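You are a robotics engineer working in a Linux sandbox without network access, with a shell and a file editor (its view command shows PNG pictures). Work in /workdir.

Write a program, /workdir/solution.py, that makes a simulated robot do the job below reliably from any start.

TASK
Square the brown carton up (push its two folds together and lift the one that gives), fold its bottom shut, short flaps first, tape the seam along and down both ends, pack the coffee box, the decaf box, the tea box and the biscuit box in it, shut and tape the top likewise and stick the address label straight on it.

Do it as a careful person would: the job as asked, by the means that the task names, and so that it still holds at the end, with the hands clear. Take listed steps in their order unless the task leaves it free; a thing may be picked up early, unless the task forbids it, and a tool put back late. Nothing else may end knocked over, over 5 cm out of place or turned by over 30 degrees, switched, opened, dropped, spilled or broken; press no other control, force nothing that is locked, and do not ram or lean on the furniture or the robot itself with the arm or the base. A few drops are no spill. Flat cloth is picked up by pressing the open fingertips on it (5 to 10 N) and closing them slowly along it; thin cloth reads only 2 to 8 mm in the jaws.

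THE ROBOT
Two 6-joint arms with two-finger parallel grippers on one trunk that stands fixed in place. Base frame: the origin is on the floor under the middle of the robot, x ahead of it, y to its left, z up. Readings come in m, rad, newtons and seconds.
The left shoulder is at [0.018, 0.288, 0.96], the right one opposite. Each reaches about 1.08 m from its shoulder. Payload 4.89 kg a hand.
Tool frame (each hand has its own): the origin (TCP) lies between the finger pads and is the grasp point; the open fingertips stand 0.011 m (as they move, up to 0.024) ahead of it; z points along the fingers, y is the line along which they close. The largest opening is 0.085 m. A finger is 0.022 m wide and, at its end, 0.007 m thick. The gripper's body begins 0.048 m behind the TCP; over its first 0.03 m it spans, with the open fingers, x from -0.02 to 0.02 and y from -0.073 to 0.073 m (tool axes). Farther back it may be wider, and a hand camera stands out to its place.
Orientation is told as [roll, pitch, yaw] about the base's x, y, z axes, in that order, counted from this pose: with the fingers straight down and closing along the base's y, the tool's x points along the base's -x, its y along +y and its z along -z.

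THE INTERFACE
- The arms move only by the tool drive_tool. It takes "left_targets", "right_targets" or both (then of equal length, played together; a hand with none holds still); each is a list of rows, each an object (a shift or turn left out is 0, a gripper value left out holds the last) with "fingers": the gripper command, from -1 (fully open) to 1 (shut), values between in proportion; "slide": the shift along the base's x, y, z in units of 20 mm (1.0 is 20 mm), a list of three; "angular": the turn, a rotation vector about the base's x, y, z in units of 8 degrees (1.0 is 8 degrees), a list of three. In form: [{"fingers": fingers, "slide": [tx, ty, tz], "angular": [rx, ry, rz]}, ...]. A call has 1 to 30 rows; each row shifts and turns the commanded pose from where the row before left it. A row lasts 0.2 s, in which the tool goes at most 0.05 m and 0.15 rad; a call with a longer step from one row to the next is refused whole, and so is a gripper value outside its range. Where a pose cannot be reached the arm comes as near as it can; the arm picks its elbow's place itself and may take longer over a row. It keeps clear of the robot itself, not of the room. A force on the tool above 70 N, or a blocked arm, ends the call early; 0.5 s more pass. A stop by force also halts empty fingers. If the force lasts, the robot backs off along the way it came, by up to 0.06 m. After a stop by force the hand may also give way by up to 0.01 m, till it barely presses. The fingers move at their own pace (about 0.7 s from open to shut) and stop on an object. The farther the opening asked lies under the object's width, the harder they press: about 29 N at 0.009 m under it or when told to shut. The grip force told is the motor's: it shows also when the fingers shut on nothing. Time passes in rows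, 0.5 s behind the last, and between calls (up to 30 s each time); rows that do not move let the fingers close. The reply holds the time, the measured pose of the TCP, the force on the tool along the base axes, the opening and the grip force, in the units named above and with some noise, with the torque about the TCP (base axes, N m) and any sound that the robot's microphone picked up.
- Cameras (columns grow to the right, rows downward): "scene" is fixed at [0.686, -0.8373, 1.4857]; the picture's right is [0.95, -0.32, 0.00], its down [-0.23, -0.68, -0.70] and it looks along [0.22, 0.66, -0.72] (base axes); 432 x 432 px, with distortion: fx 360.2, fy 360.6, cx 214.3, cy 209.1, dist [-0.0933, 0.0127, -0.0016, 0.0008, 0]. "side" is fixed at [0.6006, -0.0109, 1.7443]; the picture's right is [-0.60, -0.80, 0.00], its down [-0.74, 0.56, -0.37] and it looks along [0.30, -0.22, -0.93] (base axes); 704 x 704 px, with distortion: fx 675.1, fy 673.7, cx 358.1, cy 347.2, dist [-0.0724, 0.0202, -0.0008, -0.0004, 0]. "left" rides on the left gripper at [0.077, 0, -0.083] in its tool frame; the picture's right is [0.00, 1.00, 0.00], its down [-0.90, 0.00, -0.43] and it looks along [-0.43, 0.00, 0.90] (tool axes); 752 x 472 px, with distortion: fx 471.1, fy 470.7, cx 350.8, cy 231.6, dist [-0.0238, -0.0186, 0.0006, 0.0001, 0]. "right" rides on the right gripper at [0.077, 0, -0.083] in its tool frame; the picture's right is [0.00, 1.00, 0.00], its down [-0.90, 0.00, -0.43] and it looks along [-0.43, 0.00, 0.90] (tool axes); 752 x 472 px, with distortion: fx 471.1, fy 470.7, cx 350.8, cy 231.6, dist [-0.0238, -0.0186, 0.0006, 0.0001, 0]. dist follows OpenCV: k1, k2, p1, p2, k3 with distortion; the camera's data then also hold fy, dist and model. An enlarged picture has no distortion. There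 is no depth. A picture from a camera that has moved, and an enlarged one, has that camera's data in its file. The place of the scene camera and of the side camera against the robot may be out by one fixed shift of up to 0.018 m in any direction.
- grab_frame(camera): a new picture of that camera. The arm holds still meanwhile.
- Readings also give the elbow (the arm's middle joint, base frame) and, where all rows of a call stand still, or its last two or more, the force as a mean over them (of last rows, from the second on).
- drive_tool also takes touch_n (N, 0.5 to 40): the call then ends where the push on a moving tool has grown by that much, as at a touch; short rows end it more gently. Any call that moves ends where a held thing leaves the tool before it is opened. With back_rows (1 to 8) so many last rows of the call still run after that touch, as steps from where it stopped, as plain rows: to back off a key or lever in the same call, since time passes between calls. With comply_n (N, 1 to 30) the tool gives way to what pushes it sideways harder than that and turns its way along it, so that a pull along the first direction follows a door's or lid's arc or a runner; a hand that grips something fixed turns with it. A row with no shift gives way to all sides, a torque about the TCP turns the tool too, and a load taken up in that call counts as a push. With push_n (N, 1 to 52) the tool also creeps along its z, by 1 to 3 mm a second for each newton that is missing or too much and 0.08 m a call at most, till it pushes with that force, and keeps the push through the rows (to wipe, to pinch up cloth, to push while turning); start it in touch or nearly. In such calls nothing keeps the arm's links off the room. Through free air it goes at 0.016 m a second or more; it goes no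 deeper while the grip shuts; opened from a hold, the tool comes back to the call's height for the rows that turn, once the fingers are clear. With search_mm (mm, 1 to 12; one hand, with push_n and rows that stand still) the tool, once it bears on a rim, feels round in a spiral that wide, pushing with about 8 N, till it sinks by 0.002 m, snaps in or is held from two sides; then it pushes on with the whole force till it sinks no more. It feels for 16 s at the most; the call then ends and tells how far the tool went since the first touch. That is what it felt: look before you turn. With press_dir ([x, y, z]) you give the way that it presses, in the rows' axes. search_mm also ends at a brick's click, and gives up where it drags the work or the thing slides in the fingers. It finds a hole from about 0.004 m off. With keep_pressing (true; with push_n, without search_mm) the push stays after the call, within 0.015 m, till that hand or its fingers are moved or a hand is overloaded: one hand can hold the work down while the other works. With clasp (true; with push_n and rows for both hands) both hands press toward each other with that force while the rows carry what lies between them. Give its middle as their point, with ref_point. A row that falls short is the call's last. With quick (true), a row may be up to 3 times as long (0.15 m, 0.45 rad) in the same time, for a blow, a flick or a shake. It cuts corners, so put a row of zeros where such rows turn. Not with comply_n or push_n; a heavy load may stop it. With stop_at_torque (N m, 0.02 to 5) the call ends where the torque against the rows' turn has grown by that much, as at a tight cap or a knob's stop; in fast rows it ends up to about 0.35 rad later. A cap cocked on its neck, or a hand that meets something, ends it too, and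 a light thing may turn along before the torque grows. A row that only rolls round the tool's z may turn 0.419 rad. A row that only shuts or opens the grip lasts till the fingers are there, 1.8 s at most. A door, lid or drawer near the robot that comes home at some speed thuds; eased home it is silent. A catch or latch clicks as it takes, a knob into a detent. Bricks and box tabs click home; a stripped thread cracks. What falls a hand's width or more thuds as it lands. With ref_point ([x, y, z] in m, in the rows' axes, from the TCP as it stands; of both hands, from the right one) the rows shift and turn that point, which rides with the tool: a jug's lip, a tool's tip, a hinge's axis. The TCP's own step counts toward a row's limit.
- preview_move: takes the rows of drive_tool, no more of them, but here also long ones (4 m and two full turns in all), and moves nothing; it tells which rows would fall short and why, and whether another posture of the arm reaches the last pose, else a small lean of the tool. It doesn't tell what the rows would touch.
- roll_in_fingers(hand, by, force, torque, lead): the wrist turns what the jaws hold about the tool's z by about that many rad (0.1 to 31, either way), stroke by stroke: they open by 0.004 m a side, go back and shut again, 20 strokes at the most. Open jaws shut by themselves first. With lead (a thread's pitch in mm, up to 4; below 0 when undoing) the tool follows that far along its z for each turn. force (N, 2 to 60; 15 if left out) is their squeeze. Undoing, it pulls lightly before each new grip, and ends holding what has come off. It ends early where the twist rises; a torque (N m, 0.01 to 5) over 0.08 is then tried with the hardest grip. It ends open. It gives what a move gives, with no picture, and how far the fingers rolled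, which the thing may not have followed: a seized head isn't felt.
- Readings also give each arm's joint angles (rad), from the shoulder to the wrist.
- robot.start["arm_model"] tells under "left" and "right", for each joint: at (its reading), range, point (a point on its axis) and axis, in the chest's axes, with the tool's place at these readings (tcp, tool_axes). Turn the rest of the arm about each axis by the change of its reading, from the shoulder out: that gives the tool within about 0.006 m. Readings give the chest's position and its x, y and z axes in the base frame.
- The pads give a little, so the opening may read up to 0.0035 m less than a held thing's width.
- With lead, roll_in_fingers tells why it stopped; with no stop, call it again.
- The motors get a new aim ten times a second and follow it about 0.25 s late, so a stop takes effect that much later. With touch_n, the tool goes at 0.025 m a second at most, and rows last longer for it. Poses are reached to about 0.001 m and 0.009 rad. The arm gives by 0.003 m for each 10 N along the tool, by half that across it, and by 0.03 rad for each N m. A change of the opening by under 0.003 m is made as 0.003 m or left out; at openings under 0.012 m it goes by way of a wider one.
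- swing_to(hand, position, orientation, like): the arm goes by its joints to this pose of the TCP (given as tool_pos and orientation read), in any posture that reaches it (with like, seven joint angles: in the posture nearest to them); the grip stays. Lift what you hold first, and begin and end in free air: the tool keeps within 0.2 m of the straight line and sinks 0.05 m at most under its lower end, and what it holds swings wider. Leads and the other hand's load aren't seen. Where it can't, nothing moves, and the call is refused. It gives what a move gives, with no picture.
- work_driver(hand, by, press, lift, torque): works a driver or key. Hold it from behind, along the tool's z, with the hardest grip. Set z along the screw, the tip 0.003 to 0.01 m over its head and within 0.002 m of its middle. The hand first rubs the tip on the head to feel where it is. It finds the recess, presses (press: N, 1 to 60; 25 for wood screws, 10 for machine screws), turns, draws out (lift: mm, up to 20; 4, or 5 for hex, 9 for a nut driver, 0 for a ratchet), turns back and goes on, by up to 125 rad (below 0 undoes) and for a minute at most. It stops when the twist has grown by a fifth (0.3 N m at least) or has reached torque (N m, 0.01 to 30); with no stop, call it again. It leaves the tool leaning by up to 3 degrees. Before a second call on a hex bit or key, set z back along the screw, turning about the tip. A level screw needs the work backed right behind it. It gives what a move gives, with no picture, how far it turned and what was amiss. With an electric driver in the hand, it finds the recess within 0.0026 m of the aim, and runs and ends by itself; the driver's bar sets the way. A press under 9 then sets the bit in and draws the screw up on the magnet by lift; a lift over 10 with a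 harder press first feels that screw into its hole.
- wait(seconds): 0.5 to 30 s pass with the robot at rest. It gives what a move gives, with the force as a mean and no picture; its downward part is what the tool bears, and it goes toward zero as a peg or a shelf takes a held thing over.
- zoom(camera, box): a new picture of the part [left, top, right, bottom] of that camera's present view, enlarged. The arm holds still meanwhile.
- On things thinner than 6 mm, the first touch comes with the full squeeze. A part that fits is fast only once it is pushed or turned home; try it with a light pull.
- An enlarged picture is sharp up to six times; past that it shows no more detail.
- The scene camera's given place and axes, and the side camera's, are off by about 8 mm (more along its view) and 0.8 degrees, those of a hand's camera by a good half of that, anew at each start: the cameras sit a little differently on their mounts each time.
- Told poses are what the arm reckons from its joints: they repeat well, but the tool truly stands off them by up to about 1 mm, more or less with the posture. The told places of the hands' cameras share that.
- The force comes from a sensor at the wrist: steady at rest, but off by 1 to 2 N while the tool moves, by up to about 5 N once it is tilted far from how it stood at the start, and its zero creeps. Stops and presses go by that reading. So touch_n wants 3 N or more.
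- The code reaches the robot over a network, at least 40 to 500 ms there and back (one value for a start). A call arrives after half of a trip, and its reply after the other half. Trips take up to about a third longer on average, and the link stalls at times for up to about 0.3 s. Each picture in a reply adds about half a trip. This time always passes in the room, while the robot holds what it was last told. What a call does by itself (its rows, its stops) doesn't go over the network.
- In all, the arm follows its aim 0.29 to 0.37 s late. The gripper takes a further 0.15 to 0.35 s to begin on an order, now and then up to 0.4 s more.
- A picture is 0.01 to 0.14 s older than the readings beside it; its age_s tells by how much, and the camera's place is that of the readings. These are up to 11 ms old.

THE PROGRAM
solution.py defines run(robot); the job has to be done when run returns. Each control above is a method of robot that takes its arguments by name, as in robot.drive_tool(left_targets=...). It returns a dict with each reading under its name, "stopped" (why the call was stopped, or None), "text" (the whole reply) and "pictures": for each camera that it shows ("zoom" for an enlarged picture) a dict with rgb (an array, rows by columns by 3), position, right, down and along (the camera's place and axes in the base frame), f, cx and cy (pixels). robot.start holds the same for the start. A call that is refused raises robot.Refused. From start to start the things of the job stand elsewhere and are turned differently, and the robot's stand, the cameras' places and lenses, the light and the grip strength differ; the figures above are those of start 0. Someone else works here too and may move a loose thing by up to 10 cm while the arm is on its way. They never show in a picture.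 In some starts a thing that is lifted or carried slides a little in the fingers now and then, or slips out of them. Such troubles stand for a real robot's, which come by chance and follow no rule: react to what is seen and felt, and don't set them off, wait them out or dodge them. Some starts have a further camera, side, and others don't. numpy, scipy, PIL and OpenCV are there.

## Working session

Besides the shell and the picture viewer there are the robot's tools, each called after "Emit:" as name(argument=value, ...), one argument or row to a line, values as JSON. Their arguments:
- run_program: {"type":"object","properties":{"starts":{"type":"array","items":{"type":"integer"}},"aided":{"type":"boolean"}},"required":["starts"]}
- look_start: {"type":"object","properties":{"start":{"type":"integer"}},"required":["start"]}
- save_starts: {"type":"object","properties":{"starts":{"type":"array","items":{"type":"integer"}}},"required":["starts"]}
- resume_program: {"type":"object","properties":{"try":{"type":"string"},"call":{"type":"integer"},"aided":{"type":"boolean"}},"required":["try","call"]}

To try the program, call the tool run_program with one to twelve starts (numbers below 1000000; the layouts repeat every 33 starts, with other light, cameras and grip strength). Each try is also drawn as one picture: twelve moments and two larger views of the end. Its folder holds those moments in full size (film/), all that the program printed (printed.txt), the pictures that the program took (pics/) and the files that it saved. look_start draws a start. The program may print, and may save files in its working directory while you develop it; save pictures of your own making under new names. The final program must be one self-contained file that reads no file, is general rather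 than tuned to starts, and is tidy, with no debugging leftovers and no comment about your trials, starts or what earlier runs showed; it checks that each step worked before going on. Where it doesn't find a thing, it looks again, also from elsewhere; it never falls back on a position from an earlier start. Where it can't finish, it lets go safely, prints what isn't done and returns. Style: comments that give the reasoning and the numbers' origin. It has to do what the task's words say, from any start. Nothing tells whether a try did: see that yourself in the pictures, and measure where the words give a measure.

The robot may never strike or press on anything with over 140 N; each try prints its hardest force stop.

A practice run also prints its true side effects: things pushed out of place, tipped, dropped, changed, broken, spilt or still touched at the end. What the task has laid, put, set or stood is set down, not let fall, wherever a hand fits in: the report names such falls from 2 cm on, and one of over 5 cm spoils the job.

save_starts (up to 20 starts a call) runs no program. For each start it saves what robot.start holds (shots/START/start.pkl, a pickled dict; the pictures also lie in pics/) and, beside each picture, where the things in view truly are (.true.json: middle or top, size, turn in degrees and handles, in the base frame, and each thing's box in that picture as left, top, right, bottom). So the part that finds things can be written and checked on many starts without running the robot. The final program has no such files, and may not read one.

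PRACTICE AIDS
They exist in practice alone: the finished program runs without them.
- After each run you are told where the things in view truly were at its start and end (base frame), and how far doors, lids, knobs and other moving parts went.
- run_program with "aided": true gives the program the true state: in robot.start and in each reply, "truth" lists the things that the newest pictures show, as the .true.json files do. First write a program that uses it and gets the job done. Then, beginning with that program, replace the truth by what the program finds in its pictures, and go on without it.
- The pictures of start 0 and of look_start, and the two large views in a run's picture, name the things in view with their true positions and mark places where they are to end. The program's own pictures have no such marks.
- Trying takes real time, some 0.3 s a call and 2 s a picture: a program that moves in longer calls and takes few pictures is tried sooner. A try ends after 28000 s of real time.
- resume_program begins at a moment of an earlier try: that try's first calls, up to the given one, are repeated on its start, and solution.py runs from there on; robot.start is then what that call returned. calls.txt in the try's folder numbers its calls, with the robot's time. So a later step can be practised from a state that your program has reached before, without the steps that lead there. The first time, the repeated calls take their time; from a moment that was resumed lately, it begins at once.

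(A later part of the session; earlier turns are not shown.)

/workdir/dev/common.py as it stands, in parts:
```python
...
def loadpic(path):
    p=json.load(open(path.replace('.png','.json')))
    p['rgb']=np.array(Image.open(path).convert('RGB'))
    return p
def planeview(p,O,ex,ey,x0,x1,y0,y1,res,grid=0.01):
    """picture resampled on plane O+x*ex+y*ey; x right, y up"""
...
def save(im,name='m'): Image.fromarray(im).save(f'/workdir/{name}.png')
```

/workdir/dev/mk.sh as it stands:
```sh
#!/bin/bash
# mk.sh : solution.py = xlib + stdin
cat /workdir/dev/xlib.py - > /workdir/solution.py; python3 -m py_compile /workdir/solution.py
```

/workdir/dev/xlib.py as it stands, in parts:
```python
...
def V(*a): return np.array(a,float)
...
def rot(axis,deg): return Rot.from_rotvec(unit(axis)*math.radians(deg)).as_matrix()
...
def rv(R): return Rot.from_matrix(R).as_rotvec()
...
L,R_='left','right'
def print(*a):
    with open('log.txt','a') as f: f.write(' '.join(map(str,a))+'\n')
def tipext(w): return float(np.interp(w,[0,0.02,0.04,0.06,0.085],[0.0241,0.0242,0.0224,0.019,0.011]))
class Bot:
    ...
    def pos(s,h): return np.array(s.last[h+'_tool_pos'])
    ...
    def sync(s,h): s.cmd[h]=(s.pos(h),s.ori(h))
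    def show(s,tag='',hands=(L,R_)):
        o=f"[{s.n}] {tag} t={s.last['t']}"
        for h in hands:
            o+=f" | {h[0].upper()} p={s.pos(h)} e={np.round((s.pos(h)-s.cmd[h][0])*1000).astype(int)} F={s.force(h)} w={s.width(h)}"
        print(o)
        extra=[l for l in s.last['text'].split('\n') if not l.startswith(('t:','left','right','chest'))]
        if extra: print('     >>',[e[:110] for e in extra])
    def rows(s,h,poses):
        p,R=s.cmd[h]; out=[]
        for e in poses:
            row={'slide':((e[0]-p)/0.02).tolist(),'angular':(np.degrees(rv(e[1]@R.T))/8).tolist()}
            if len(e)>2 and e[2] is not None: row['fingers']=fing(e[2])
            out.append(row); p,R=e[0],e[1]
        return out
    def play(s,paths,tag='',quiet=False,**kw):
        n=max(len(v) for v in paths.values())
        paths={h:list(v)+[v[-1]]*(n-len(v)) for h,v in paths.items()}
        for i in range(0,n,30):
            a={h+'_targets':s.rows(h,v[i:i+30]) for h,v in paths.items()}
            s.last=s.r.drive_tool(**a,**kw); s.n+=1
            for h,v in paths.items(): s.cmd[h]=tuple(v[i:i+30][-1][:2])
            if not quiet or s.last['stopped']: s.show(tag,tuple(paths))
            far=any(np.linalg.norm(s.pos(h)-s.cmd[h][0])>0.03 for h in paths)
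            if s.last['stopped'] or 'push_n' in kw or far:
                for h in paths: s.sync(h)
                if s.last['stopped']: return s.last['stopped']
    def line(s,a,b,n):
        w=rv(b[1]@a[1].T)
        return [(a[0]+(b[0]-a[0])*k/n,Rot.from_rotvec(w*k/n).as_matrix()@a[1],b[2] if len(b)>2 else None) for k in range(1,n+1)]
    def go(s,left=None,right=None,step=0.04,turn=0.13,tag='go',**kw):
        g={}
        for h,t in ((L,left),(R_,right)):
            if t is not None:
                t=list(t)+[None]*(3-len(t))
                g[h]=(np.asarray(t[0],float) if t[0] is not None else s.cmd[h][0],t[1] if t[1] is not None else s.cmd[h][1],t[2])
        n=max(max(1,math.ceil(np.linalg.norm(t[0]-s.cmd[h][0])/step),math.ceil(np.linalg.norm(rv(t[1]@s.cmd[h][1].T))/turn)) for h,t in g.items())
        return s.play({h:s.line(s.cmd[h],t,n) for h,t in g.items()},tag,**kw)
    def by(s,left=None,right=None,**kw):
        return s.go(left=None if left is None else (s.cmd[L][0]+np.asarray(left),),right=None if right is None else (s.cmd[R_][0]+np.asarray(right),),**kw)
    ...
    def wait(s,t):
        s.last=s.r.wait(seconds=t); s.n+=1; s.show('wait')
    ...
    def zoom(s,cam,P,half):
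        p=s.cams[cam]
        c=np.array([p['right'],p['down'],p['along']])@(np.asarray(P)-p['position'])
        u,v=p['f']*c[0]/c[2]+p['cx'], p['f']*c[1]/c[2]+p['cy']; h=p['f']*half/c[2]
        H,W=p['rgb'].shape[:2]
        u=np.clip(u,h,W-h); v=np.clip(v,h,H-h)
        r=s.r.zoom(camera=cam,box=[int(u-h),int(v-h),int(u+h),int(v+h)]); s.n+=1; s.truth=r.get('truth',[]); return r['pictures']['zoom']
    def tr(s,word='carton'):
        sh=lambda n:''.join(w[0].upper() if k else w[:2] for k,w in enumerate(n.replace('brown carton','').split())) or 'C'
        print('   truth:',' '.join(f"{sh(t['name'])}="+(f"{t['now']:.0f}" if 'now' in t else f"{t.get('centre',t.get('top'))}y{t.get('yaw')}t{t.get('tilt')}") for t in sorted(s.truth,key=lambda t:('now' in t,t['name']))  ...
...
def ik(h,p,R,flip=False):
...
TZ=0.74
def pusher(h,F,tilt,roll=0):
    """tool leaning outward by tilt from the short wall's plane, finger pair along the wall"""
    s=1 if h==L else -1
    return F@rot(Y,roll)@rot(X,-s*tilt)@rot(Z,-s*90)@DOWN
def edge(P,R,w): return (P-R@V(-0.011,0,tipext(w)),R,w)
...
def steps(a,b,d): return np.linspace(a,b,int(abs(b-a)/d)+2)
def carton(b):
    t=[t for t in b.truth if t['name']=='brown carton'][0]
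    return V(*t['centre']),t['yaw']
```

```bash
cd /workdir && python3 dev/mont.py last 5 260 zoom && W=170 dev/l 36 | grep -v ">>" | tail -30
```

```text
/workdir/runs/017_start10 13
[5] go t=9.1 | R p=[ 0.7195 -0.2001  1.149 ] e=[ 0  0 -1] F=[-0.7 -0.5 -0.1] w=0.0852
[7] go t=12.6 | L p=[ 0.6476 -0.0094  0.9124] e=[-1  0  0] F=[-0.7  0.2  0.2] w=0.0504 | R p=[ 0.7123 -0.4147  1.0169] e=[ 0  0 -1] F=[ 0.1  0.2 -0.4] w=0.0504
[8] go t=15.9 | L p=[ 0.6481 -0.0089  0.7623] e=[0 1 0] F=[ 0.1 -0.6  0.7] w=0.0504 | R p=[ 0.7123 -0.4141  0.7674] e=[0 0 0] F=[ 0.7 -0.2  0. ] w=0.0504
[9] go t=18.5 | R p=[ 0.7096 -0.4009  0.7677] e=[  2 -16   0] F=[ 0.5 -0.6 -1. ] w=0.0504
[10] go t=19.4 | R p=[ 0.7097 -0.3984  0.7676] e=[ 1 -2  0] F=[ 1.4 -7.5 -1. ] w=0.0504
[11] go t=20.9 | R p=[ 0.7094 -0.3979  0.7793] e=[ 1 -3  0] F=[ 1.2 -8.  -1.7] w=0.0504
[12] go t=22.8 | L p=[ 0.6486 -0.0062  0.7628] e=[0 9 1] F=[-2.8 18.3  2.1] w=0.0504 | R p=[ 0.7097 -0.3971  0.7806] e=[ 2 -7  1] F=[  4.  -19.1  -0.1] w=0.0504
   truth: C=[0.667, -0.128, 0.742]y-81.0t0 in=[0.623, -0.134, 0.818]y-81.0tNone baTF=0 baW=173 frBF=0 frTF=0 leBF=0 leTF=0 leW=7 riBF=-0 riW=7
[14] go t=25.2 | L p=[ 0.6478 -0.0059  0.7626] e=[0 4 0] F=[-1.3  7.2  1.6] w=0.0504 | R p=[ 0.7093 -0.3972  0.7842] e=[ 1 -2 -1] F=[ 1.8 -6.5 -0.4] w=0.0504
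   truth: C=[0.667, -0.128, 0.742]y-81.0t0 in=[0.623, -0.134, 0.819]y-81.0tNone baTF=0 baW=172 frBF=0 frTF=0 leBF=0 leTF=0 leW=8 riBF=-0 riW=8
[ 0.6499 -0.0194  0.74  ] [ 0.6508 -0.0264  0.74  ]
[16] to40 t=27.7 | L p=[ 0.6472 -0.003   0.7619] e=[-1  4  0] F=[-0.5  4.7  0.3] w=0.0504 | R p=[ 0.7056 -0.3655  0.8566] e=[ 1 -2  0] F=[ 2.3 -3.8 -0.4] w=0.0504
   truth: C=[0.667, -0.126, 0.743]y-81.0t0 in=[0.622, -0.132, 0.819]y-81.0tNone baTF=0 baW=142 frTF=0 leBF=0 leTF=0 leW=38 riBF=-0 riTF=-0 riW=38
[18] to75 t=30.6 | L p=[ 0.6467 -0.0007  0.7633] e=[-1  3  0] F=[-0.2  3.2 -0.7] w=0.0504 | R p=[ 0.6937 -0.2906  0.906 ] e=[ 1 -1  1] F=[ 0.5 -3.4  3. ] w=0.0504
   truth: C=[0.667, -0.128, 0.744]y-81.0t1 in=[0.623, -0.136, 0.821]y-81.0tNone baBF=0 baTF=0 baW=104 leBF=0 leTF=0 leW=76 riBF=-0 riTF=-0 riW=76
[20] go t=31.6 | L p=[0.6441 0.0083 0.7735] e=[-2  2  0] F=[ 0.2  1.5 -1. ] w=0.0504
[21] go t=33.7 | L p=[0.6212 0.1634 0.9907] e=[0 2 1] F=[ 0.8  0.2 -0.4] w=0.0504
[22] to100 t=36.0 | R p=[ 0.6837 -0.2263  0.9065] e=[ 1  0 -1] F=[ 0.6 -0.9 -0.5] w=0.0504
   truth: C=[0.65, -0.056, 0.764]y-81.0t12 in=[0.608, -0.078, 0.839]y-81.0tNone baBF=0 baTF=0 baW=159 frBF=0 frTF=1 leTF=0 leW=21 riBF=-0 riW=21
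[24] to125 t=38.5 | R p=[ 0.6743 -0.168   0.8824] e=[ 1 -1 -1] F=[ 0.7 -0.6 -0.3] w=0.0504
   truth: C=[0.65, -0.056, 0.764]y-81.0t12 in=[0.608, -0.078, 0.839]y-81.0tNone baBF=0 baTF=0 baW=159 frBF=0 frTF=1 leTF=0 leW=21 riBF=-0 riW=21
[26] to150 t=40.9 | R p=[ 0.6671 -0.1256  0.8353] e=[ 1 -1  0] F=[ 0.5 -0.3 -0.1] w=0.0504
   truth: C=[0.65, -0.056, 0.764]y-81.0t12 in=[0.608, -0.078, 0.839]y-81.0tNone baBF=0 baTF=0 baW=159 frBF=0 frTF=1 leBF=0 leTF=0 leW=21 riW=21
[28] to100 t=44.6 | R p=[ 0.6831 -0.2269  0.9069] e=[ 0 -1 -1] F=[ 1.2 -0.9 -0.8] w=0.0504
   truth: C=[0.65, -0.056, 0.764]y-81.0t12 in=[0.608, -0.078, 0.839]y-81.0tNone baBF=0 baTF=0 baW=159 frBF=0 frTF=1 leTF=0 leW=21 riBF=-0 riW=21
[30] to60 t=47.9 | R p=[ 0.6988 -0.3252  0.8899] e=[0 0 0] F=[ 0.6 -0.2 -0.2] w=0.0504
   truth: C=[0.65, -0.056, 0.764]y-81.0t12 in=[0.608, -0.078, 0.839]y-81.0tNone baBF=0 baTF=0 baW=159 leBF=0 leTF=0 leW=21 riBF=-0 riW=21
[32] go t=49.1 | R p=[ 0.7037 -0.3556  0.9195] e=[ 1 -1 -1] F=[ 0.4  0.  -1. ] w=0.0504
[33] wait t=52.7 | L p=[0.6211 0.163  0.9905] e=[0 2 1] F=[ 0.4 -0.3 -0.8] w=0.0504 | R p=[ 0.7036 -0.3554  0.9193] e=[ 1 -1 -1] F=[ 0.4  0.  -1. ] w=0.0504
   truth: C=[0.65, -0.056, 0.764]y-81.0t12 in=[0.608, -0.078, 0.839]y-81.0tNone baBF=0 baTF=0 baW=159 leBF=0 leTF=0 leW=21 riBF=-0 riW=21
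```

View /workdir/m.png

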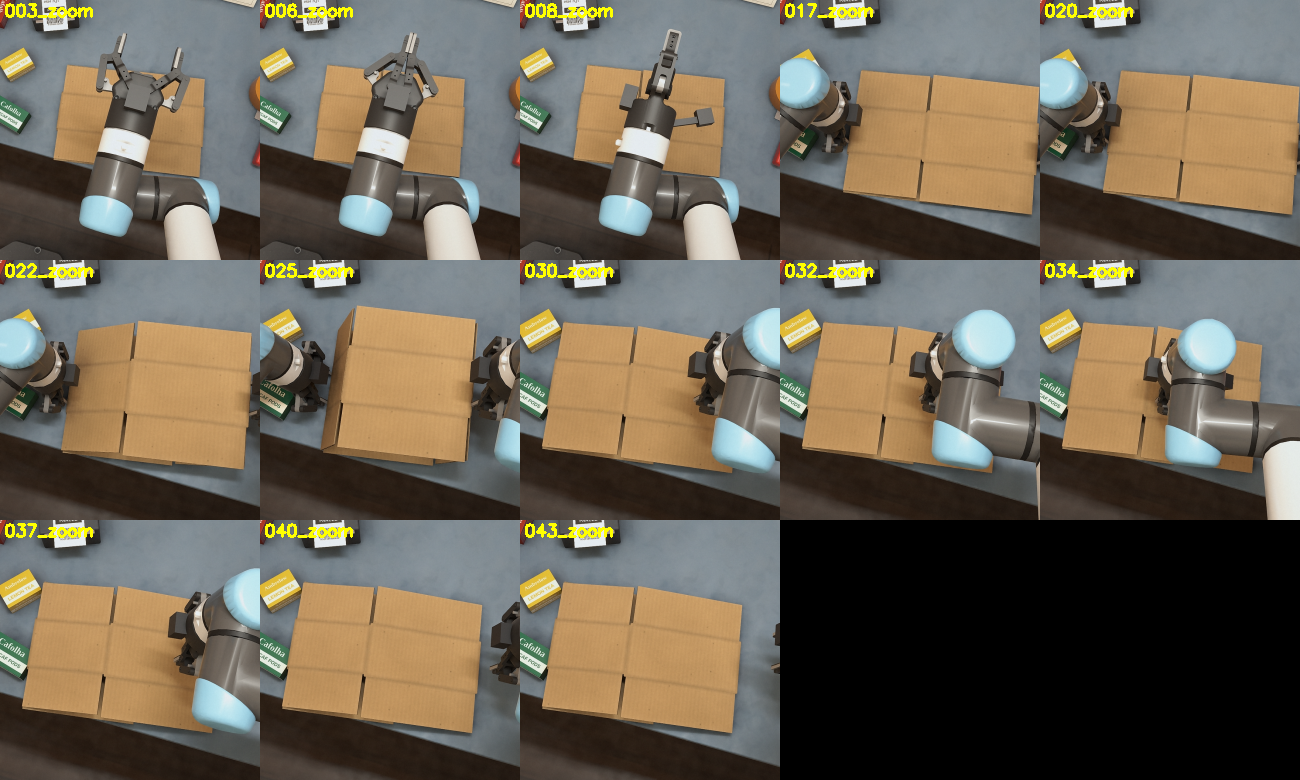

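```bash
cd /workdir && python3 - <<'E'
import sys; sys.path.insert(0,'dev')
from common import *
r=run('017'); P=np.array([0.72,-0.2,1.15]); X,Y,Z=np.eye(3)
ims=[planeview(loadpic(f'{r}/pics/{n}_zoom.png'),P,X,Y,-0.2,0.04,-0.11,0.09,0.0005,0.02) for n in ('003','006','008')]
save(np.hstack(ims),'m2')
E
dev/mk.sh <<'E'
def run(robot):
    b=Bot(robot); b.cams={'side':robot.grab_frame(camera='side')['pictures']['side']}
    O=V(0.668,-0.135,TZ); F=rot(Z,9); ex,ey=F[:,0],F[:,1]; w=0.05
    def look(): b.zoom('side',O+V(0,0,0.08),0.24); b.tr()
    A=V(0.6499,-0.0194,0.74); B=A-ey*0.22+Z*0.0035
    def right(a,rad=0.146):
        r=math.radians(a); return edge(B+rad*(Z*math.sin(r)-ey*math.cos(r)),pusher(R_,F,12),w)
    def left(a):
        tl=np.interp(a,[75,95],[20,32]); return edge(A+ey*0.002+Z*(0.0002+0.022*math.sin(math.radians(tl))),pusher(L,F,tl),w)
    b.play({L:[left(a) for a in steps(76,92,3)],R_:[right(a) for a in steps(76,92,3)]},f'to92'); look()
    b.by(left=ey*0.01+Z*0.01); b.go(left=(O+ey*0.3+Z*0.25,)); look()
    for a0,a1 in ((92,110),(110,130),(130,150),(150,100),(100,60)):
        b.play({R_:[right(a) for a in steps(a0,a1,4)]},f'to{a1}'); look()
    b.by(right=-ey*0.03+Z*0.03); b.wait(3); look()
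E
```

```text
(no output)
```

Emit:
resume_program(
  try="017_start10",
  call=20,
  aided=true,
)

```text
start 10: the program crashed; ended at 44 s after 15 calls; force stops 0; side effects: parcel right is still touched; picture: runs/018_start10/film.png
truly, at the start (base frame, m): brown carton middle [0.668, -0.135, 0.742], turned -81.0 degrees; coffee box middle [0.874, 0.213, 0.761], turned 178.0 degrees; brown carton inside top [0.623, -0.142, 0.818], turned -81.0 degrees; decaf box middle [0.603, 0.089, 0.761], turned -105.0 degrees; tea box middle [0.734, 0.113, 0.76], turned -42.0 degrees; biscuit box middle [0.618, 0.244, 0.759], turned -51.0 degrees; address label middle [0.91, 0.062, 0.815], turned -69.0 degrees; brown carton back wall middle [0.691, -0.284, 0.751], turned to 178.0 degrees (shut 90.0, open 0.0); brown carton right wall middle [0.696, -0.318, 0.744], turned to 2.0 degrees (shut 90.0, open 0.0); brown carton back bottom flap middle [0.603, -0.297, 0.751], turned to 0.0 degrees (shut 90.0, open 0.0); brown carton right bottom flap middle [0.612, -0.331, 0.744], turned to -0.0 degrees (shut 90.0, open 0.0); brown carton back top flap middle [0.778, -0.27, 0.751], turned to 0.0 degrees (shut 90.0, open 0.0); brown carton front bottom flap middle [0.58, -0.149, 0.742], turned to 0.0 degrees (shut 90.0, open 0.0); brown carton left wall middle [0.662, -0.101, 0.748], turned to 2.0 degrees (shut 90.0, open 0.0); brown carton front top flap middle [0.755, -0.122, 0.742], turned to 0.0 degrees (shut 90.0, open 0.0); brown carton left bottom flap middle [0.578, -0.114, 0.748], turned to 0.0 degrees (shut 90.0, open 0.0)
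truly, at the end (base frame, m): brown carton middle [0.663, -0.069, 0.742], turned -81.0 degrees; coffee box middle [0.874, 0.213, 0.761], turned 178.0 degrees; decaf box middle [0.596, 0.122, 0.761], turned -98.0 degrees; tea box middle [0.733, 0.127, 0.76], turned -38.0 degrees; biscuit box middle [0.618, 0.244, 0.759], turned -51.0 degrees; address label middle [0.91, 0.062, 0.815], turned -69.0 degrees; brown carton right wall middle [0.674, -0.142, 0.809], turned to 120.6 degrees (shut 90.0, open 0.0); brown carton right bottom flap middle [0.59, -0.155, 0.809], turned to 0.0 degrees (shut 90.0, open 0.0); brown carton right top flap middle [0.758, -0.129, 0.809], turned to -0.0 degrees (shut 90.0, open 0.0); brown carton back wall middle [0.651, 0.006, 0.874], turned to 59.4 degrees (shut 90.0, open 0.0); brown carton front bottom flap middle [0.575, -0.083, 0.742], turned to 0.1 degrees (shut 90.0, open 0.0); brown carton front top flap middle [0.75, -0.056, 0.742], turned to 0.1 degrees (shut 90.0, open 0.0); brown carton back bottom flap middle [0.563, -0.007, 0.874], turned to 0.0 degrees (shut 90.0, open 0.0); brown carton back top flap middle [0.739, 0.02, 0.874], turned to 0.0 degrees (shut 90.0, open 0.0); brown carton left wall middle [0.64, 0.079, 0.807], turned to 120.6 degrees (shut 90.0, open 0.0); brown carton left bottom flap middle [0.556, 0.066, 0.807], turned to -0.0 degrees (shut 90.0, open 0.0)
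truly, parts that move: brown carton back wall turns from 90 (shut) to 0 (open) degrees: 178 at the start, 45 to 178 on the way, 59.4 at the end; brown carton right wall turns from 90 (shut) to 0 (open) degrees: 2 at the start, 2 to 135 on the way, 120.6 at the end; brown carton back bottom flap turns from 90 (shut) to 0 (open) degrees: 0 at the start, 0 to 0 on the way, 0 at the end; brown carton right bottom flap turns from 90 (shut) to 0 (open) degrees: -0 at the start, -0 to -0 on the way, 0 at the end; brown carton back top flap turns from 90 (shut) to 0 (open) degrees: 0 at the start, 0 to 0 on the way, 0 at the end; brown carton front bottom flap turns from 90 (shut) to 0 (open) degrees: 0 at the start, 0 to 0.1 on the way, 0.1 at the end; brown carton left wall turns from 90 (shut) to 0 (open) degrees: 2 at the start, 2 to 135 on the way, 120.6 at the end; brown carton front top flap turns from 90 (shut) to 0 (open) degrees: 0 at the start, 0 to 0.1 on the way, 0.1 at the end
Traceback (most recent call last):
  File "solution.py", line 136, in run
    b.play({R_:[right(a) for a in steps(a0,a1,4)]},f'to{a1}'); look()
    ~~~~~~^^^^^^^^^^^^^^^^^^^^^^^^^^^^^^^^^^^^^^^^^^^^^^^^^^^
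  File "solution.py", line 47, in play
    s.last=s.r.drive_tool(**a,**kw); s.n+=1
           ~~~~~~~~~~~~~~^^^^^^^^^^
Refused: row 1 steps farther than a row can; nothing moved
```

```bash
cd /workdir && W=200 dev/l 24
```

```text
/workdir/runs/018_start10/
[1] to92 t=33.0 | L p=[0.6462 0.002  0.7642] e=[0 0 1] F=[-1.2  2.2 -1.2] w=0.0504 | R p=[ 0.6862 -0.2465  0.9117] e=[0 0 4] F=[ 0.6 -1.5 12.3] w=0.0512
   truth: C=[0.667, -0.128, 0.747]y-81.0t3 in=[0.623, -0.138, 0.823]y-81.0tNone baBF=0 baTF=0 baW=86 leBF=0 leTF=0 leW=94 riBF=-0 riTF=-0 riW=94
[3] go t=34.1 | L p=[0.6446 0.0108 0.7744] e=[ 0 -1  1] F=[ 0.  -0.9 -0.1] w=0.0504
[4] go t=36.2 | L p=[0.6205 0.1604 0.9903] e=[-1 -1  0] F=[0.  0.2 0. ] w=0.0504
   truth: C=[0.667, -0.127, 0.742]y-81.0t0 in=[0.623, -0.134, 0.818]y-81.0tNone baBF=0 baTF=0 baW=88 frBF=0 frTF=0 leW=92 riBF=-0 riTF=-0 riW=92
[6] to110 t=38.2 | R p=[ 0.6786 -0.2002  0.9037] e=[0 2 5] F=[ 0.3  3.8 15.1] w=0.0512
   truth: C=[0.667, -0.128, 0.742]y-81.0t0 in=[0.623, -0.135, 0.818]y-81.0tNone baBF=0 baTF=0 baW=70 frBF=0 frTF=0 leW=110 riBF=-0 riTF=-0 riW=110
[8] to130 t=39.9 | R p=[ 0.674  -0.1731  0.8833] e=[  2 -14  10] F=[ 0.8 -1.3  0.3] w=0.0504
     >> ['stopped in row 5 (right hand): the held thing left the tool; the commanded pose is now the measured one']
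   truth: C=[0.666, -0.125, 0.742]y-81.0t0 in=[0.622, -0.132, 0.818]y-81.0tNone baBF=0 baTF=0 baW=56 frBF=0 frTF=0 leW=124 riBF=-0 riTF=-0 riW=124
[10] to150 t=42.2 | R p=[ 0.6681 -0.1276  0.841 ] e=[ 1 -1  7] F=[ 0.3 -5.5 14.7] w=0.0516
   truth: C=[0.664, -0.079, 0.742]y-82.0t0 in=[0.619, -0.085, 0.818]y-82.0tNone baBF=0 baTF=0 baW=45 frBF=0 frTF=0 leW=135 riBF=0 riTF=-0 riW=135
[12] to100 t=43.6 | R p=[ 0.6692 -0.1422  0.8566] e=[-14  84 -49] F=[ 1.1 -0.5 -0.5] w=0.0504
     >> ['stopped in row 4 (right hand): the held thing left the tool; the commanded pose is now the measured one']
   truth: C=[0.663, -0.069, 0.742]y-81.0t0 in=[0.618, -0.076, 0.818]y-81.0tNone baBF=0 baTF=0 baW=59 frBF=0 frTF=0 leW=121 riBF=0 riTF=-0 riW=121
```

View /workdir/m2.png

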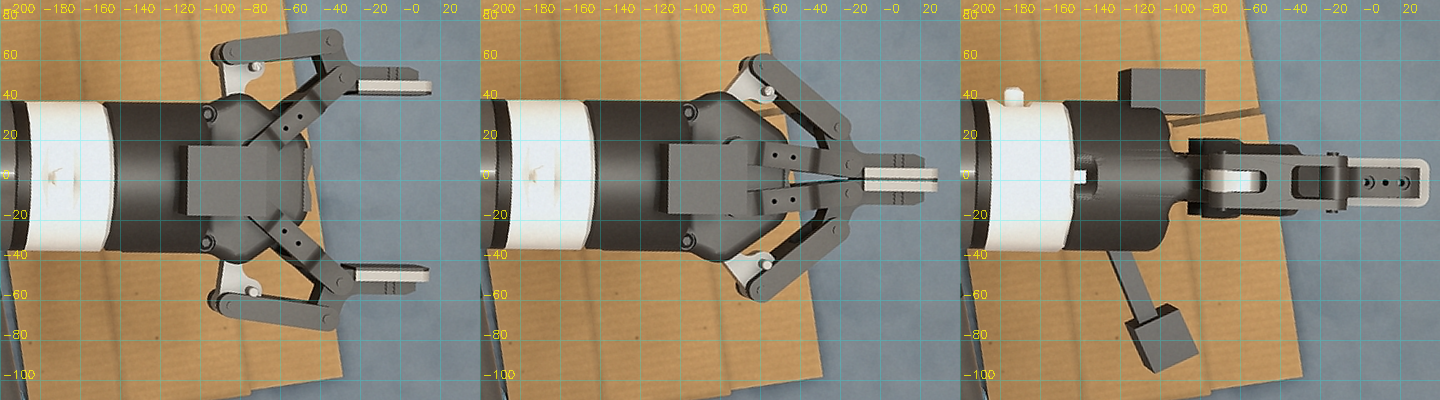

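```bash
cd /workdir
python3 - <<'E'
s=open('/workdir/dev/xlib.py').read()
old=s[s.index("    def play(s,paths"):s.index("    def line(s,a,b,n)")]
new='''    def play(s,paths,tag='',quiet=False,**kw):
        n=max(len(v) for v in paths.values())
        paths={h:list(v)+[v[-1]]*(n-len(v)) for h,v in paths.items()}
        i=0
        while i<n:
            k=max(max(math.ceil(np.linalg.norm(v[i][0]-s.cmd[h][0])/0.045),math.ceil(np.linalg.norm(rv(v[i][1]@s.cmd[h][1].T))/0.14)) for h,v in paths.items())
            if k>1:
                paths={h:s.line(s.cmd[h],v[i],k)+v[i+1:] for h,v in paths.items()}; n+=k-1-i; i=0
            a={h+'_targets':s.rows(h,v[i:i+30]) for h,v in paths.items()}
            s.last=s.r.drive_tool(**a,**kw); s.n+=1
            for h,v in paths.items(): s.cmd[h]=tuple(v[i:i+30][-1][:2])
            st=s.last['stopped']
            if not quiet or st: s.show(tag,tuple(paths))
            far=any(np.linalg.norm(s.pos(h)-s.cmd[h][0])>0.03 for h in paths)
            if st or 'push_n' in kw or far:
                for h in paths: s.sync(h)
                if st and 'held thing' in s.last['text']:
                    import re
                    i+=max(1,int(re.search(r'row (\\d+)',s.last['text']).group(1))-1); continue
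                if st: return st
            i+=30
'''
s=s.replace(old,new)
s+='''
def flap_tip(H,out,sig,R,w,r=0.058,gap=0):
    a=math.radians(sig); d=Z*math.cos(a)-out*math.sin(a); o=out*math.cos(a)+Z*math.sin(a)
    half=0.011*abs(o@R[:,0])+(w/2+0.007)*abs(o@R[:,1])
    return (H+d*r+o*(0.0035+half+gap)-R[:,2]*tipext(w),R,w)
def now(b,name): return [t['now'] for t in b.truth if t['name'].endswith(name)][0]
'''
open('/workdir/dev/xlib.py','w').write(s)
E
dev/mk.sh <<'E'
def run(robot):
    b=Bot(robot); b.cams={'side':robot.grab_frame(camera='side')['pictures']['side']}
    O=V(0.668,-0.135,TZ); F=rot(Z,9); ex,ey=F[:,0],F[:,1]; w=0.05
    def look(z=0.08): b.zoom('side',O+V(0,0,z),0.22); b.tr()
    A=V(0.6499,-0.0194,0.74); B=A-ey*0.22+Z*0.0035
    def right(a,rad=0.147):
        r=math.radians(a); return edge(B+rad*(Z*math.sin(r)-ey*math.cos(r)),pusher(R_,F,12),w)
    for a0,a1 in ((112,131),(131,60)):
        b.play({R_:[right(a) for a in steps(a0,a1,4)]},f'to{a1}'); look()
    b.by(right=-ey*0.03+Z*0.03); b.wait(3); look()
    C,yaw=carton(b); a=math.radians(now(b,'left wall')); F=rot(Z,yaw+90); ex,ey=F[:,0],F[:,1]
    M=C-ey*0.075*math.cos(a)+Z*(0.075*math.sin(a)+0.0017)
    def clasp(M,roll,gap,w=0.0): return {h:edge(M+s*ey*(0.1135+gap),pusher(h,F,33,roll),w) for h,s in ((L,1),(R_,-1))}
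    c=clasp(M+Z*0.1,-58,0.04); b.go(**c); b.go(**clasp(M,-58,0.03)); b.go(**clasp(M,-58,-0.003),step=0.005); look()
    S=M.copy(); S[2]=TZ+0.126
    def turn(t):
        q=math.radians(90*t); z=max(0.0785*math.cos(q)+0.126*math.sin(q),0)+0.012*math.sin(math.pi*t)**0.5
        return clasp(V(M[0],M[1],TZ+z),-58+90*t,-0.003)
    ps=[turn(t) for t in np.linspace(0,1,22)]
    for h in (L,R_): print(h,[round(ik(h,*p[h][:2])['slack'],3) for p in ps[::7]],[round(ik(h,*p[h][:2])['w1out'][2],3) for p in ps[::7]])
    b.play({h:[p[h] for p in ps] for h in (L,R_)},'rolled'); look(0.15)
    b.go(**clasp(S,32,0.03),step=0.005); b.go(**clasp(S+Z*0.1,0,0.05,0.04)); look(0.15)
    w=0.04
    def fold(sig,gap=0): return {h:flap_tip(S+s*ey*0.11+Z*0.047,s*ey,sig,pusher(h,F,np.interp(sig,[0,90],[30,18])),w,gap=gap) for h,s in ((L,1),(R_,-1))}
    b.go(**fold(0,0.02))
    for a0,a1 in ((-10,30),(30,60),(60,90),(90,115),(115,135),(135,20)):
        ps=[fold(x) for x in steps(a0,a1,5)]
        b.play({h:[p[h] for p in ps] for h in (L,R_)},f'fold{a1}'); look(0.18)
E
```

```text
(no output)
```

Emit:
resume_program(
  try="018_start10",
  call=27,
  aided=true,
)

```text
start 10: the program ran to its end; ended at 85 s after 31 calls; force stops 0; side effects: none; picture: runs/019_start10/film.png
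truly, at the start (base frame, m): brown carton middle [0.668, -0.135, 0.742], turned -81.0 degrees; coffee box middle [0.874, 0.213, 0.761], turned 178.0 degrees; brown carton inside top [0.623, -0.142, 0.818], turned -81.0 degrees; decaf box middle [0.603, 0.089, 0.761], turned -105.0 degrees; tea box middle [0.734, 0.113, 0.76], turned -42.0 degrees; biscuit box middle [0.618, 0.244, 0.759], turned -51.0 degrees; address label middle [0.91, 0.062, 0.815], turned -69.0 degrees; brown carton back wall middle [0.691, -0.284, 0.751], turned to 178.0 degrees (shut 90.0, open 0.0); brown carton right wall middle [0.696, -0.318, 0.744], turned to 2.0 degrees (shut 90.0, open 0.0); brown carton back bottom flap middle [0.603, -0.297, 0.751], turned to 0.0 degrees (shut 90.0, open 0.0); brown carton right bottom flap middle [0.612, -0.331, 0.744], turned to -0.0 degrees (shut 90.0, open 0.0); brown carton back top flap middle [0.778, -0.27, 0.751], turned to 0.0 degrees (shut 90.0, open 0.0); brown carton front bottom flap middle [0.58, -0.149, 0.742], turned to 0.0 degrees (shut 90.0, open 0.0); brown carton left wall middle [0.662, -0.101, 0.748], turned to 2.0 degrees (shut 90.0, open 0.0); brown carton front top flap middle [0.755, -0.122, 0.742], turned to 0.0 degrees (shut 90.0, open 0.0); brown carton left bottom flap middle [0.578, -0.114, 0.748], turned to 0.0 degrees (shut 90.0, open 0.0)
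truly, at the end (base frame, m): brown carton middle [0.588, -0.12, 0.866], turned -80.0 degrees; coffee box middle [0.874, 0.213, 0.761], turned 178.0 degrees; brown carton inside top [0.664, -0.106, 0.911], turned -80.0 degrees; decaf box middle [0.603, 0.089, 0.761], turned -105.0 degrees; tea box middle [0.734, 0.113, 0.76], turned -42.0 degrees; biscuit box middle [0.618, 0.244, 0.759], turned -51.0 degrees; address label middle [0.91, 0.062, 0.815], turned -69.0 degrees; brown carton right bottom flap middle [0.679, -0.183, 0.923], turned to 74.8 degrees (shut 90.0, open 0.0); brown carton left bottom flap middle [0.649, -0.035, 0.926], turned to 70.6 degrees (shut 90.0, open 0.0); brown carton left wall middle [0.644, 0.001, 0.866], turned to 87.3 degrees (shut 90.0, open 0.0); brown carton right wall middle [0.684, -0.22, 0.866], turned to 87.3 degrees (shut 90.0, open 0.0); brown carton back bottom flap middle [0.74, -0.099, 0.955], turned to 0.0 degrees (shut 90.0, open 0.0); brown carton front bottom flap middle [0.588, -0.12, 0.955], turned to 0.1 degrees (shut 90.0, open 0.0); brown carton back wall middle [0.74, -0.099, 0.866], turned to 92.7 degrees (shut 90.0, open 0.0); brown carton left top flap middle [0.644, 0.001, 0.782], turned to 0.0 degrees (shut 90.0, open 0.0); brown carton right top flap middle [0.684, -0.22, 0.782], turned to -0.0 degrees (shut 90.0, open 0.0)
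truly, parts that move: brown carton back wall turns from 90 (shut) to 0 (open) degrees: 178 at the start, 54.4 to 178 on the way, 92.7 at the end; brown carton right wall turns from 90 (shut) to 0 (open) degrees: 2 at the start, 2 to 125.6 on the way, 87.3 at the end; brown carton back bottom flap turns from 90 (shut) to 0 (open) degrees: 0 at the start, 0 to 0 on the way, 0 at the end; brown carton right bottom flap turns from 90 (shut) to 0 (open) degrees: -0 at the start, -0 to 128.7 on the way, 74.8 at the end; brown carton back top flap turns from 90 (shut) to 0 (open) degrees: 0 at the start, 0 to 0 on the way, 0 at the end; brown carton front bottom flap turns from 90 (shut) to 0 (open) degrees: 0 at the start, 0 to 0.1 on the way, 0.1 at the end; brown carton left wall turns from 90 (shut) to 0 (open) degrees: 2 at the start, 2 to 125.6 on the way, 87.3 at the end; brown carton front top flap turns from 90 (shut) to 0 (open) degrees: 0 at the start, 0 to 0 on the way, 0 at the end
```

```bash
cd /workdir && python3 dev/mont.py last 4 280 29-99 && W=175 dev/l 60 | grep -v ">>" | sed 's/ in=[^ ]* [^ ]* [^ ]*//' 
```

```text
/workdir/runs/019_start10 13
/workdir/runs/019_start10/
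[1] to131 t=39.8 | R p=[ 0.6735 -0.1729  0.8777] e=[  2 -17   5] F=[ 1.1 -1.   0.2] w=0.0504
[2] to131 t=40.9 | R p=[ 0.6718 -0.1562  0.8726] e=[0 0 0] F=[ 0.1 -1.3  0.3] w=0.0504
   truth: C=[0.663, -0.107, 0.742]y-81.0t0 baBF=0 baTF=0 baW=54 frBF=0 frTF=0 leTF=0 leW=126 riBF=-0 riTF=-0 riW=126
[4] to60 t=45.5 | R p=[ 0.6987 -0.3246  0.8889] e=[1 0 0] F=[ 1.  -0.8 -0.4] w=0.0504
   truth: C=[0.658, -0.077, 0.742]y-81.0t0 baBF=0 baTF=0 baW=113 leBF=0 leTF=0 leW=67 riBF=-0 riTF=-0 riW=67
[6] go t=46.8 | R p=[ 0.7026 -0.3539  0.9184] e=[0 0 0] F=[ 0.7 -0.6 -0.8] w=0.0504
[7] wait t=50.4 | L p=[0.6204 0.1601 0.9902] e=[0 0 0] F=[ 0.1 -0.2 -0.2] w=0.0504 | R p=[ 0.7026 -0.3539  0.9184] e=[0 0 0] F=[ 0.5 -0.5 -0.9] w=0.0504
   truth: C=[0.658, -0.077, 0.742]y-81.0t0 baBF=0 baTF=0 baW=113 leBF=0 leTF=0 leW=67 riBF=-0 riTF=-0 riW=67
[9] go t=53.0 | L p=[0.622  0.0655 0.9202] e=[-1  0  0] F=[-1.  -0.6 -0.5] w=0.0 | R p=[ 0.678 -0.281  0.921] e=[0 0 1] F=[-1.3  0.  -0.8] w=0.0
[10] go t=54.3 | L p=[0.624  0.0559 0.8202] e=[-1  0  0] F=[-1.1 -1.2  0. ] w=0.0 | R p=[ 0.6768 -0.2716  0.8205] e=[0 0 0] F=[-0.4 -0.8 -0.6] w=0.0
[11] go t=56.4 | L p=[0.6293 0.0271 0.8198] e=[-1  4 -1] F=[-1.4  9.7  0.6] w=0.0 | R p=[ 0.6725 -0.242   0.821 ] e=[ 1 -3  1] F=[  0.5 -10.8  -0.2] w=0.0
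   truth: C=[0.659, -0.077, 0.742]y-81.0t0 baBF=0 baTF=0 baW=112 frBF=0 leBF=0 leTF=0 leW=68 riBF=3 riTF=-0 riW=68
left [0.386, 0.37, 0.285, 0.194] [np.float64(0.844), np.float64(1.011), np.float64(1.096), np.float64(1.083)]
right [0.433, 0.377, 0.247, 0.13] [np.float64(0.863), np.float64(1.049), np.float64(1.137), np.float64(1.112)]
[13] rolled t=61.7 | L p=[0.6484 0.0289 0.8786] e=[-1  2  1] F=[-2.   7.   3.9] w=0.0 | R p=[ 0.6924 -0.2385  0.8791] e=[ 2 -3  1] F=[ 0.9 -9.7 -1.4] w=0.0
   truth: C=[0.586, -0.108, 0.867]y-81.0t90 baBF=0 baW=98 frBF=0 leBF=0 leTF=0 leW=82 riBF=1 riTF=-0 riW=82
[15] go t=64.0 | L p=[0.6431 0.0592 0.8776] e=[-1  0  0] F=[ 1.1  0.3 -0.1] w=0.0 | R p=[ 0.6963 -0.2689  0.8784] e=[0 0 0] F=[-0.6  0.  -1.6] w=0.0
[16] go t=65.7 | L p=[0.6328 0.0769 0.9786] e=[-1  0  0] F=[-0.6 -0.6 -0.2] w=0.04 | R p=[ 0.6917 -0.2885  0.979 ] e=[0 0 0] F=[-0.9 -0.1 -1.3] w=0.04
   truth: C=[0.586, -0.107, 0.866]y-81.0t90 baBF=0 baW=98 frBF=0 leBF=0 leTF=0 leW=82 riBF=1 riTF=-0 riW=82
[18] go t=66.7 | L p=[0.6383 0.0466 0.9899] e=[0 0 0] F=[-0.3  0.1 -0.5] w=0.04 | R p=[ 0.6869 -0.2586  0.9901] e=[0 0 0] F=[ 0.3 -0.6 -1. ] w=0.04
[19] fold30 t=69.5 | L p=[ 0.6469 -0.0071  0.9878] e=[0 1 0] F=[-1.1  3.9  0. ] w=0.04 | R p=[ 0.6788 -0.205   0.989 ] e=[ 1 -1  1] F=[ 0.7 -4.1  0.4] w=0.04
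   truth: C=[0.588, -0.12, 0.866]y-81.0t90 baBF=0 baW=90 frBF=0 leBF=28 leTF=0 leW=90 riBF=30 riTF=-0 riW=90
[21] fold60 t=71.9 | L p=[ 0.651  -0.0352  0.968 ] e=[-1  1  1] F=[-0.4  2.8  2.7] w=0.04 | R p=[ 0.674  -0.1759  0.9682] e=[0 0 1] F=[ 0.4 -2.3  2.4] w=0.04
   truth: C=[0.588, -0.121, 0.866]y-81.0t90 baBF=0 baW=91 frBF=0 leBF=57 leTF=0 leW=89 riBF=60 riTF=-0 riW=89
[23] fold90 t=74.4 | L p=[ 0.653  -0.0472  0.9421] e=[0 0 1] F=[-0.4  1.9  4.3] w=0.04 | R p=[ 0.6726 -0.1649  0.9421] e=[ 1 -1  1] F=[ 1.1 -2.1  2.2] w=0.04
   truth: C=[0.589, -0.121, 0.866]y-80.0t90 baBF=0 baW=91 frBF=0 leBF=87 leTF=0 leW=89 riBF=87 riTF=-0 riW=89
[25] fold115 t=76.6 | L p=[ 0.6526 -0.0468  0.9205] e=[-1  0  1] F=[0.2 0.4 4.2] w=0.04 | R p=[ 0.6719 -0.1654  0.9206] e=[ 0 -1  1] F=[-0.1 -0.8  3.2] w=0.04
   truth: C=[0.588, -0.121, 0.866]y-80.0t90 baBF=0 baW=91 frBF=0 leBF=113 leTF=0 leW=89 riBF=110 riTF=-0 riW=89
[27] fold135 t=78.7 | L p=[ 0.6515 -0.0405  0.9034] e=[-1  0  1] F=[ 0.  -0.6  3.6] w=0.04 | R p=[ 0.6729 -0.1713  0.9036] e=[0 0 1] F=[1.1 0.7 2.2] w=0.04
   truth: C=[0.588, -0.121, 0.866]y-80.0t90 baBF=0 baW=91 frBF=0 leBF=134 leTF=0 leW=89 riBF=129 riTF=-0 riW=89
[29] fold20 t=84.6 | L p=[0.6442 0.0037 0.9905] e=[-1  0 -1] F=[ 0.5 -0.2  0.1] w=0.04 | R p=[ 0.6807 -0.215   0.9909] e=[1 0 0] F=[ 0.2 -0.2 -1. ] w=0.04
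   truth: C=[0.588, -0.12, 0.866]y-80.0t90 baBF=0 baW=93 frBF=0 leBF=71 leTF=0 leW=87 riBF=75 riTF=-0 riW=87
```

View /workdir/m.png

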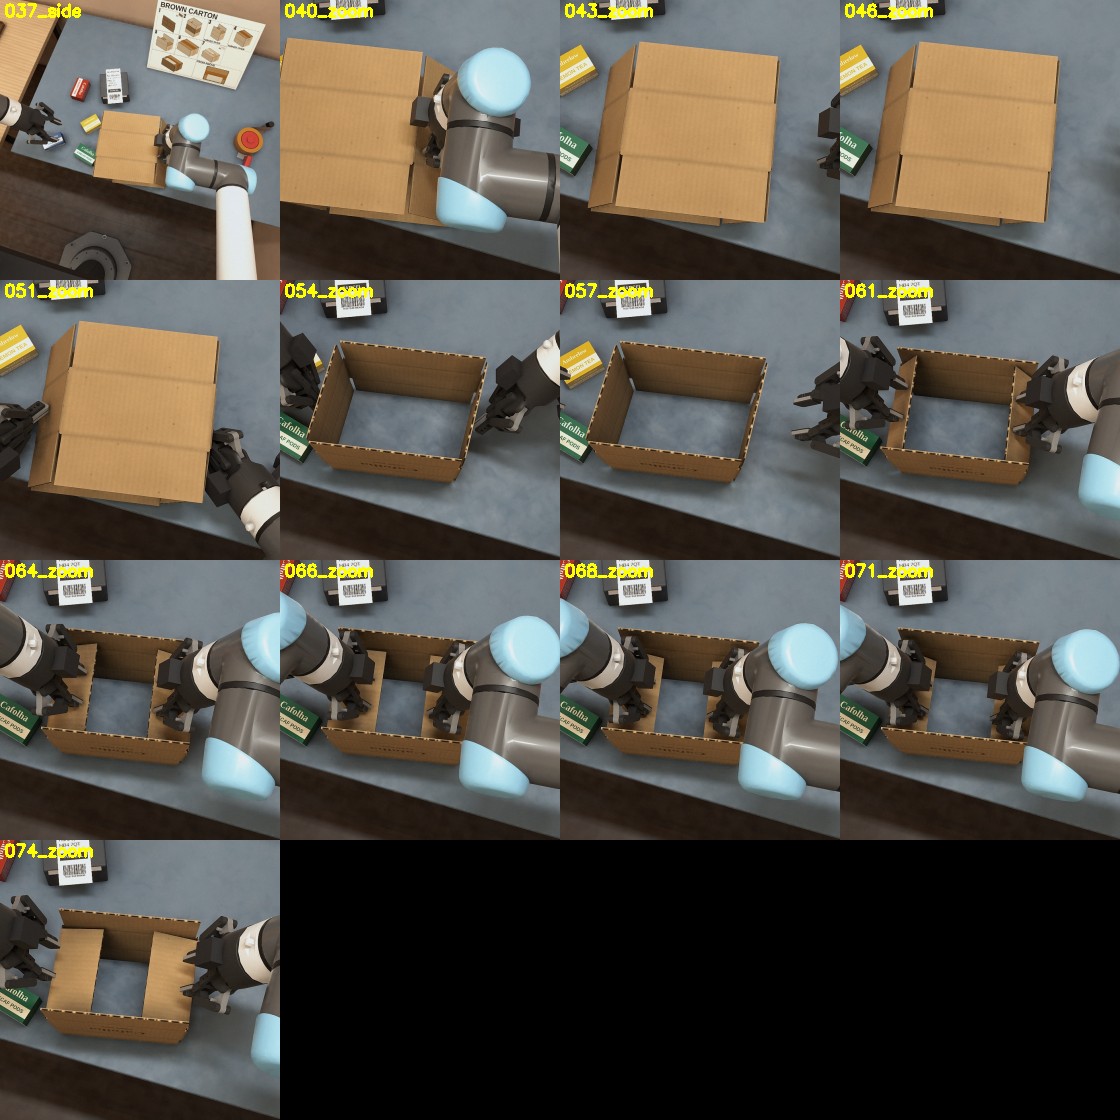

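```bash
cd /workdir && cp solution.py dev/x_roll.py
dev/mk.sh <<'E'
def run(robot):
    b=Bot(robot); b.cams={'side':robot.grab_frame(camera='side')['pictures']['side']}
    F=rot(Z,9.6); ex,ey=F[:,0],F[:,1]; S=V(0.664,-0.1095,0.866)
    def look(): b.zoom('side',S+V(0,0,0.06),0.17); b.tr()
    w=0.045
    def fold(sig,gap=0,up=0):
        o={}
        for h,s in ((L,1),(R_,-1)):
            out=-s*ex; R=pusher(h,F,35); a=math.radians(sig); d=Z*math.cos(a)-out*math.sin(a); n=out*math.cos(a)+Z*math.sin(a)
            P=S+out*0.075+Z*(0.051+up)+d*np.interp(sig,[0,90],[0.056,0.050])+n*(0.0035+gap)+s*ey*0.025
            o[h]=(P-out*w/2-R@V(0.011,0,tipext(w))+s*ey*0.009,R,w)
        return o
    b.by(left=Z*0.05+ey*0.03,right=Z*0.05-ey*0.03)
    b.go(**fold(0,0.018,0.06)); b.go(**fold(0,0.018)); look()
    for a0,a1 in ((-15,15),(15,30),(30,45),(45,70),(70,91)):
        ps=[fold(x) for x in steps(a0,a1,4)]
        b.play({h:[p[h] for p in ps] for h in (L,R_)},f'fold{a1}'); look()
    b.by(right=Z*0.05-ey*0.1); look()
E
```

```text
(no output)
```

Emit:
resume_program(
  try="019_start10",
  call=58,
  aided=true,
)

```text
start 10: the program ran to its end; ended at 100 s after 17 calls; force stops 3, the hardest at 84 N; side effects: none; picture: runs/020_start10/film.png
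truly, at the start (base frame, m): brown carton middle [0.668, -0.135, 0.742], turned -81.0 degrees; coffee box middle [0.874, 0.213, 0.761], turned 178.0 degrees; brown carton inside top [0.623, -0.142, 0.818], turned -81.0 degrees; decaf box middle [0.603, 0.089, 0.761], turned -105.0 degrees; tea box middle [0.734, 0.113, 0.76], turned -42.0 degrees; biscuit box middle [0.618, 0.244, 0.759], turned -51.0 degrees; address label middle [0.91, 0.062, 0.815], turned -69.0 degrees; brown carton back wall middle [0.691, -0.284, 0.751], turned to 178.0 degrees (shut 90.0, open 0.0); brown carton right wall middle [0.696, -0.318, 0.744], turned to 2.0 degrees (shut 90.0, open 0.0); brown carton back bottom flap middle [0.603, -0.297, 0.751], turned to 0.0 degrees (shut 90.0, open 0.0); brown carton right bottom flap middle [0.612, -0.331, 0.744], turned to -0.0 degrees (shut 90.0, open 0.0); brown carton back top flap middle [0.778, -0.27, 0.751], turned to 0.0 degrees (shut 90.0, open 0.0); brown carton front bottom flap middle [0.58, -0.149, 0.742], turned to 0.0 degrees (shut 90.0, open 0.0); brown carton left wall middle [0.662, -0.101, 0.748], turned to 2.0 degrees (shut 90.0, open 0.0); brown carton front top flap middle [0.755, -0.122, 0.742], turned to 0.0 degrees (shut 90.0, open 0.0); brown carton left bottom flap middle [0.578, -0.114, 0.748], turned to 0.0 degrees (shut 90.0, open 0.0)
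truly, at the end (base frame, m): brown carton middle [0.603, -0.113, 0.866], turned -108.0 degrees; coffee box middle [0.874, 0.213, 0.761], turned 178.0 degrees; brown carton inside top [0.676, -0.136, 0.911], turned -108.0 degrees; decaf box middle [0.603, 0.089, 0.761], turned -105.0 degrees; tea box middle [0.734, 0.113, 0.76], turned -42.0 degrees; biscuit box middle [0.618, 0.244, 0.759], turned -51.0 degrees; address label middle [0.91, 0.062, 0.815], turned -69.0 degrees; brown carton front bottom flap middle [0.603, -0.113, 0.955], turned to 0.9 degrees (shut 90.0, open 0.0); brown carton left bottom flap middle [0.697, -0.066, 0.927], turned to 69.3 degrees (shut 90.0, open 0.0); brown carton back bottom flap middle [0.747, -0.165, 0.955], turned to 0.9 degrees (shut 90.0, open 0.0); brown carton right bottom flap middle [0.653, -0.212, 0.927], turned to 69.4 degrees (shut 90.0, open 0.0); brown carton left wall middle [0.709, -0.032, 0.866], turned to 87.5 degrees (shut 90.0, open 0.0); brown carton back wall middle [0.747, -0.165, 0.866], turned to 92.5 degrees (shut 90.0, open 0.0); brown carton right wall middle [0.641, -0.245, 0.866], turned to 87.5 degrees (shut 90.0, open 0.0); brown carton front top flap middle [0.603, -0.113, 0.778], turned to 0.6 degrees (shut 90.0, open 0.0); brown carton left top flap middle [0.709, -0.032, 0.782], turned to 0.0 degrees (shut 90.0, open 0.0)
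truly, parts that move: brown carton back wall turns from 90 (shut) to 0 (open) degrees: 178 at the start, 54.4 to 178 on the way, 92.5 at the end; brown carton right wall turns from 90 (shut) to 0 (open) degrees: 2 at the start, 2 to 125.6 on the way, 87.5 at the end; brown carton back bottom flap turns from 90 (shut) to 0 (open) degrees: 0 at the start, 0 to 8.1 on the way, 0.9 at the end; brown carton right bottom flap turns from 90 (shut) to 0 (open) degrees: -0 at the start, -0 to 131.3 on the way, 69.4 at the end; brown carton back top flap turns from 90 (shut) to 0 (open) degrees: 0 at the start, -1.2 to 0.6 on the way, -1.2 at the end; brown carton front bottom flap turns from 90 (shut) to 0 (open) degrees: 0 at the start, 0 to 8.1 on the way, 0.9 at the end; brown carton left wall turns from 90 (shut) to 0 (open) degrees: 2 at the start, 2 to 125.6 on the way, 87.5 at the end; brown carton front top flap turns from 90 (shut) to 0 (open) degrees: 0 at the start, -0.3 to 1.6 on the way, 0.6 at the end
```

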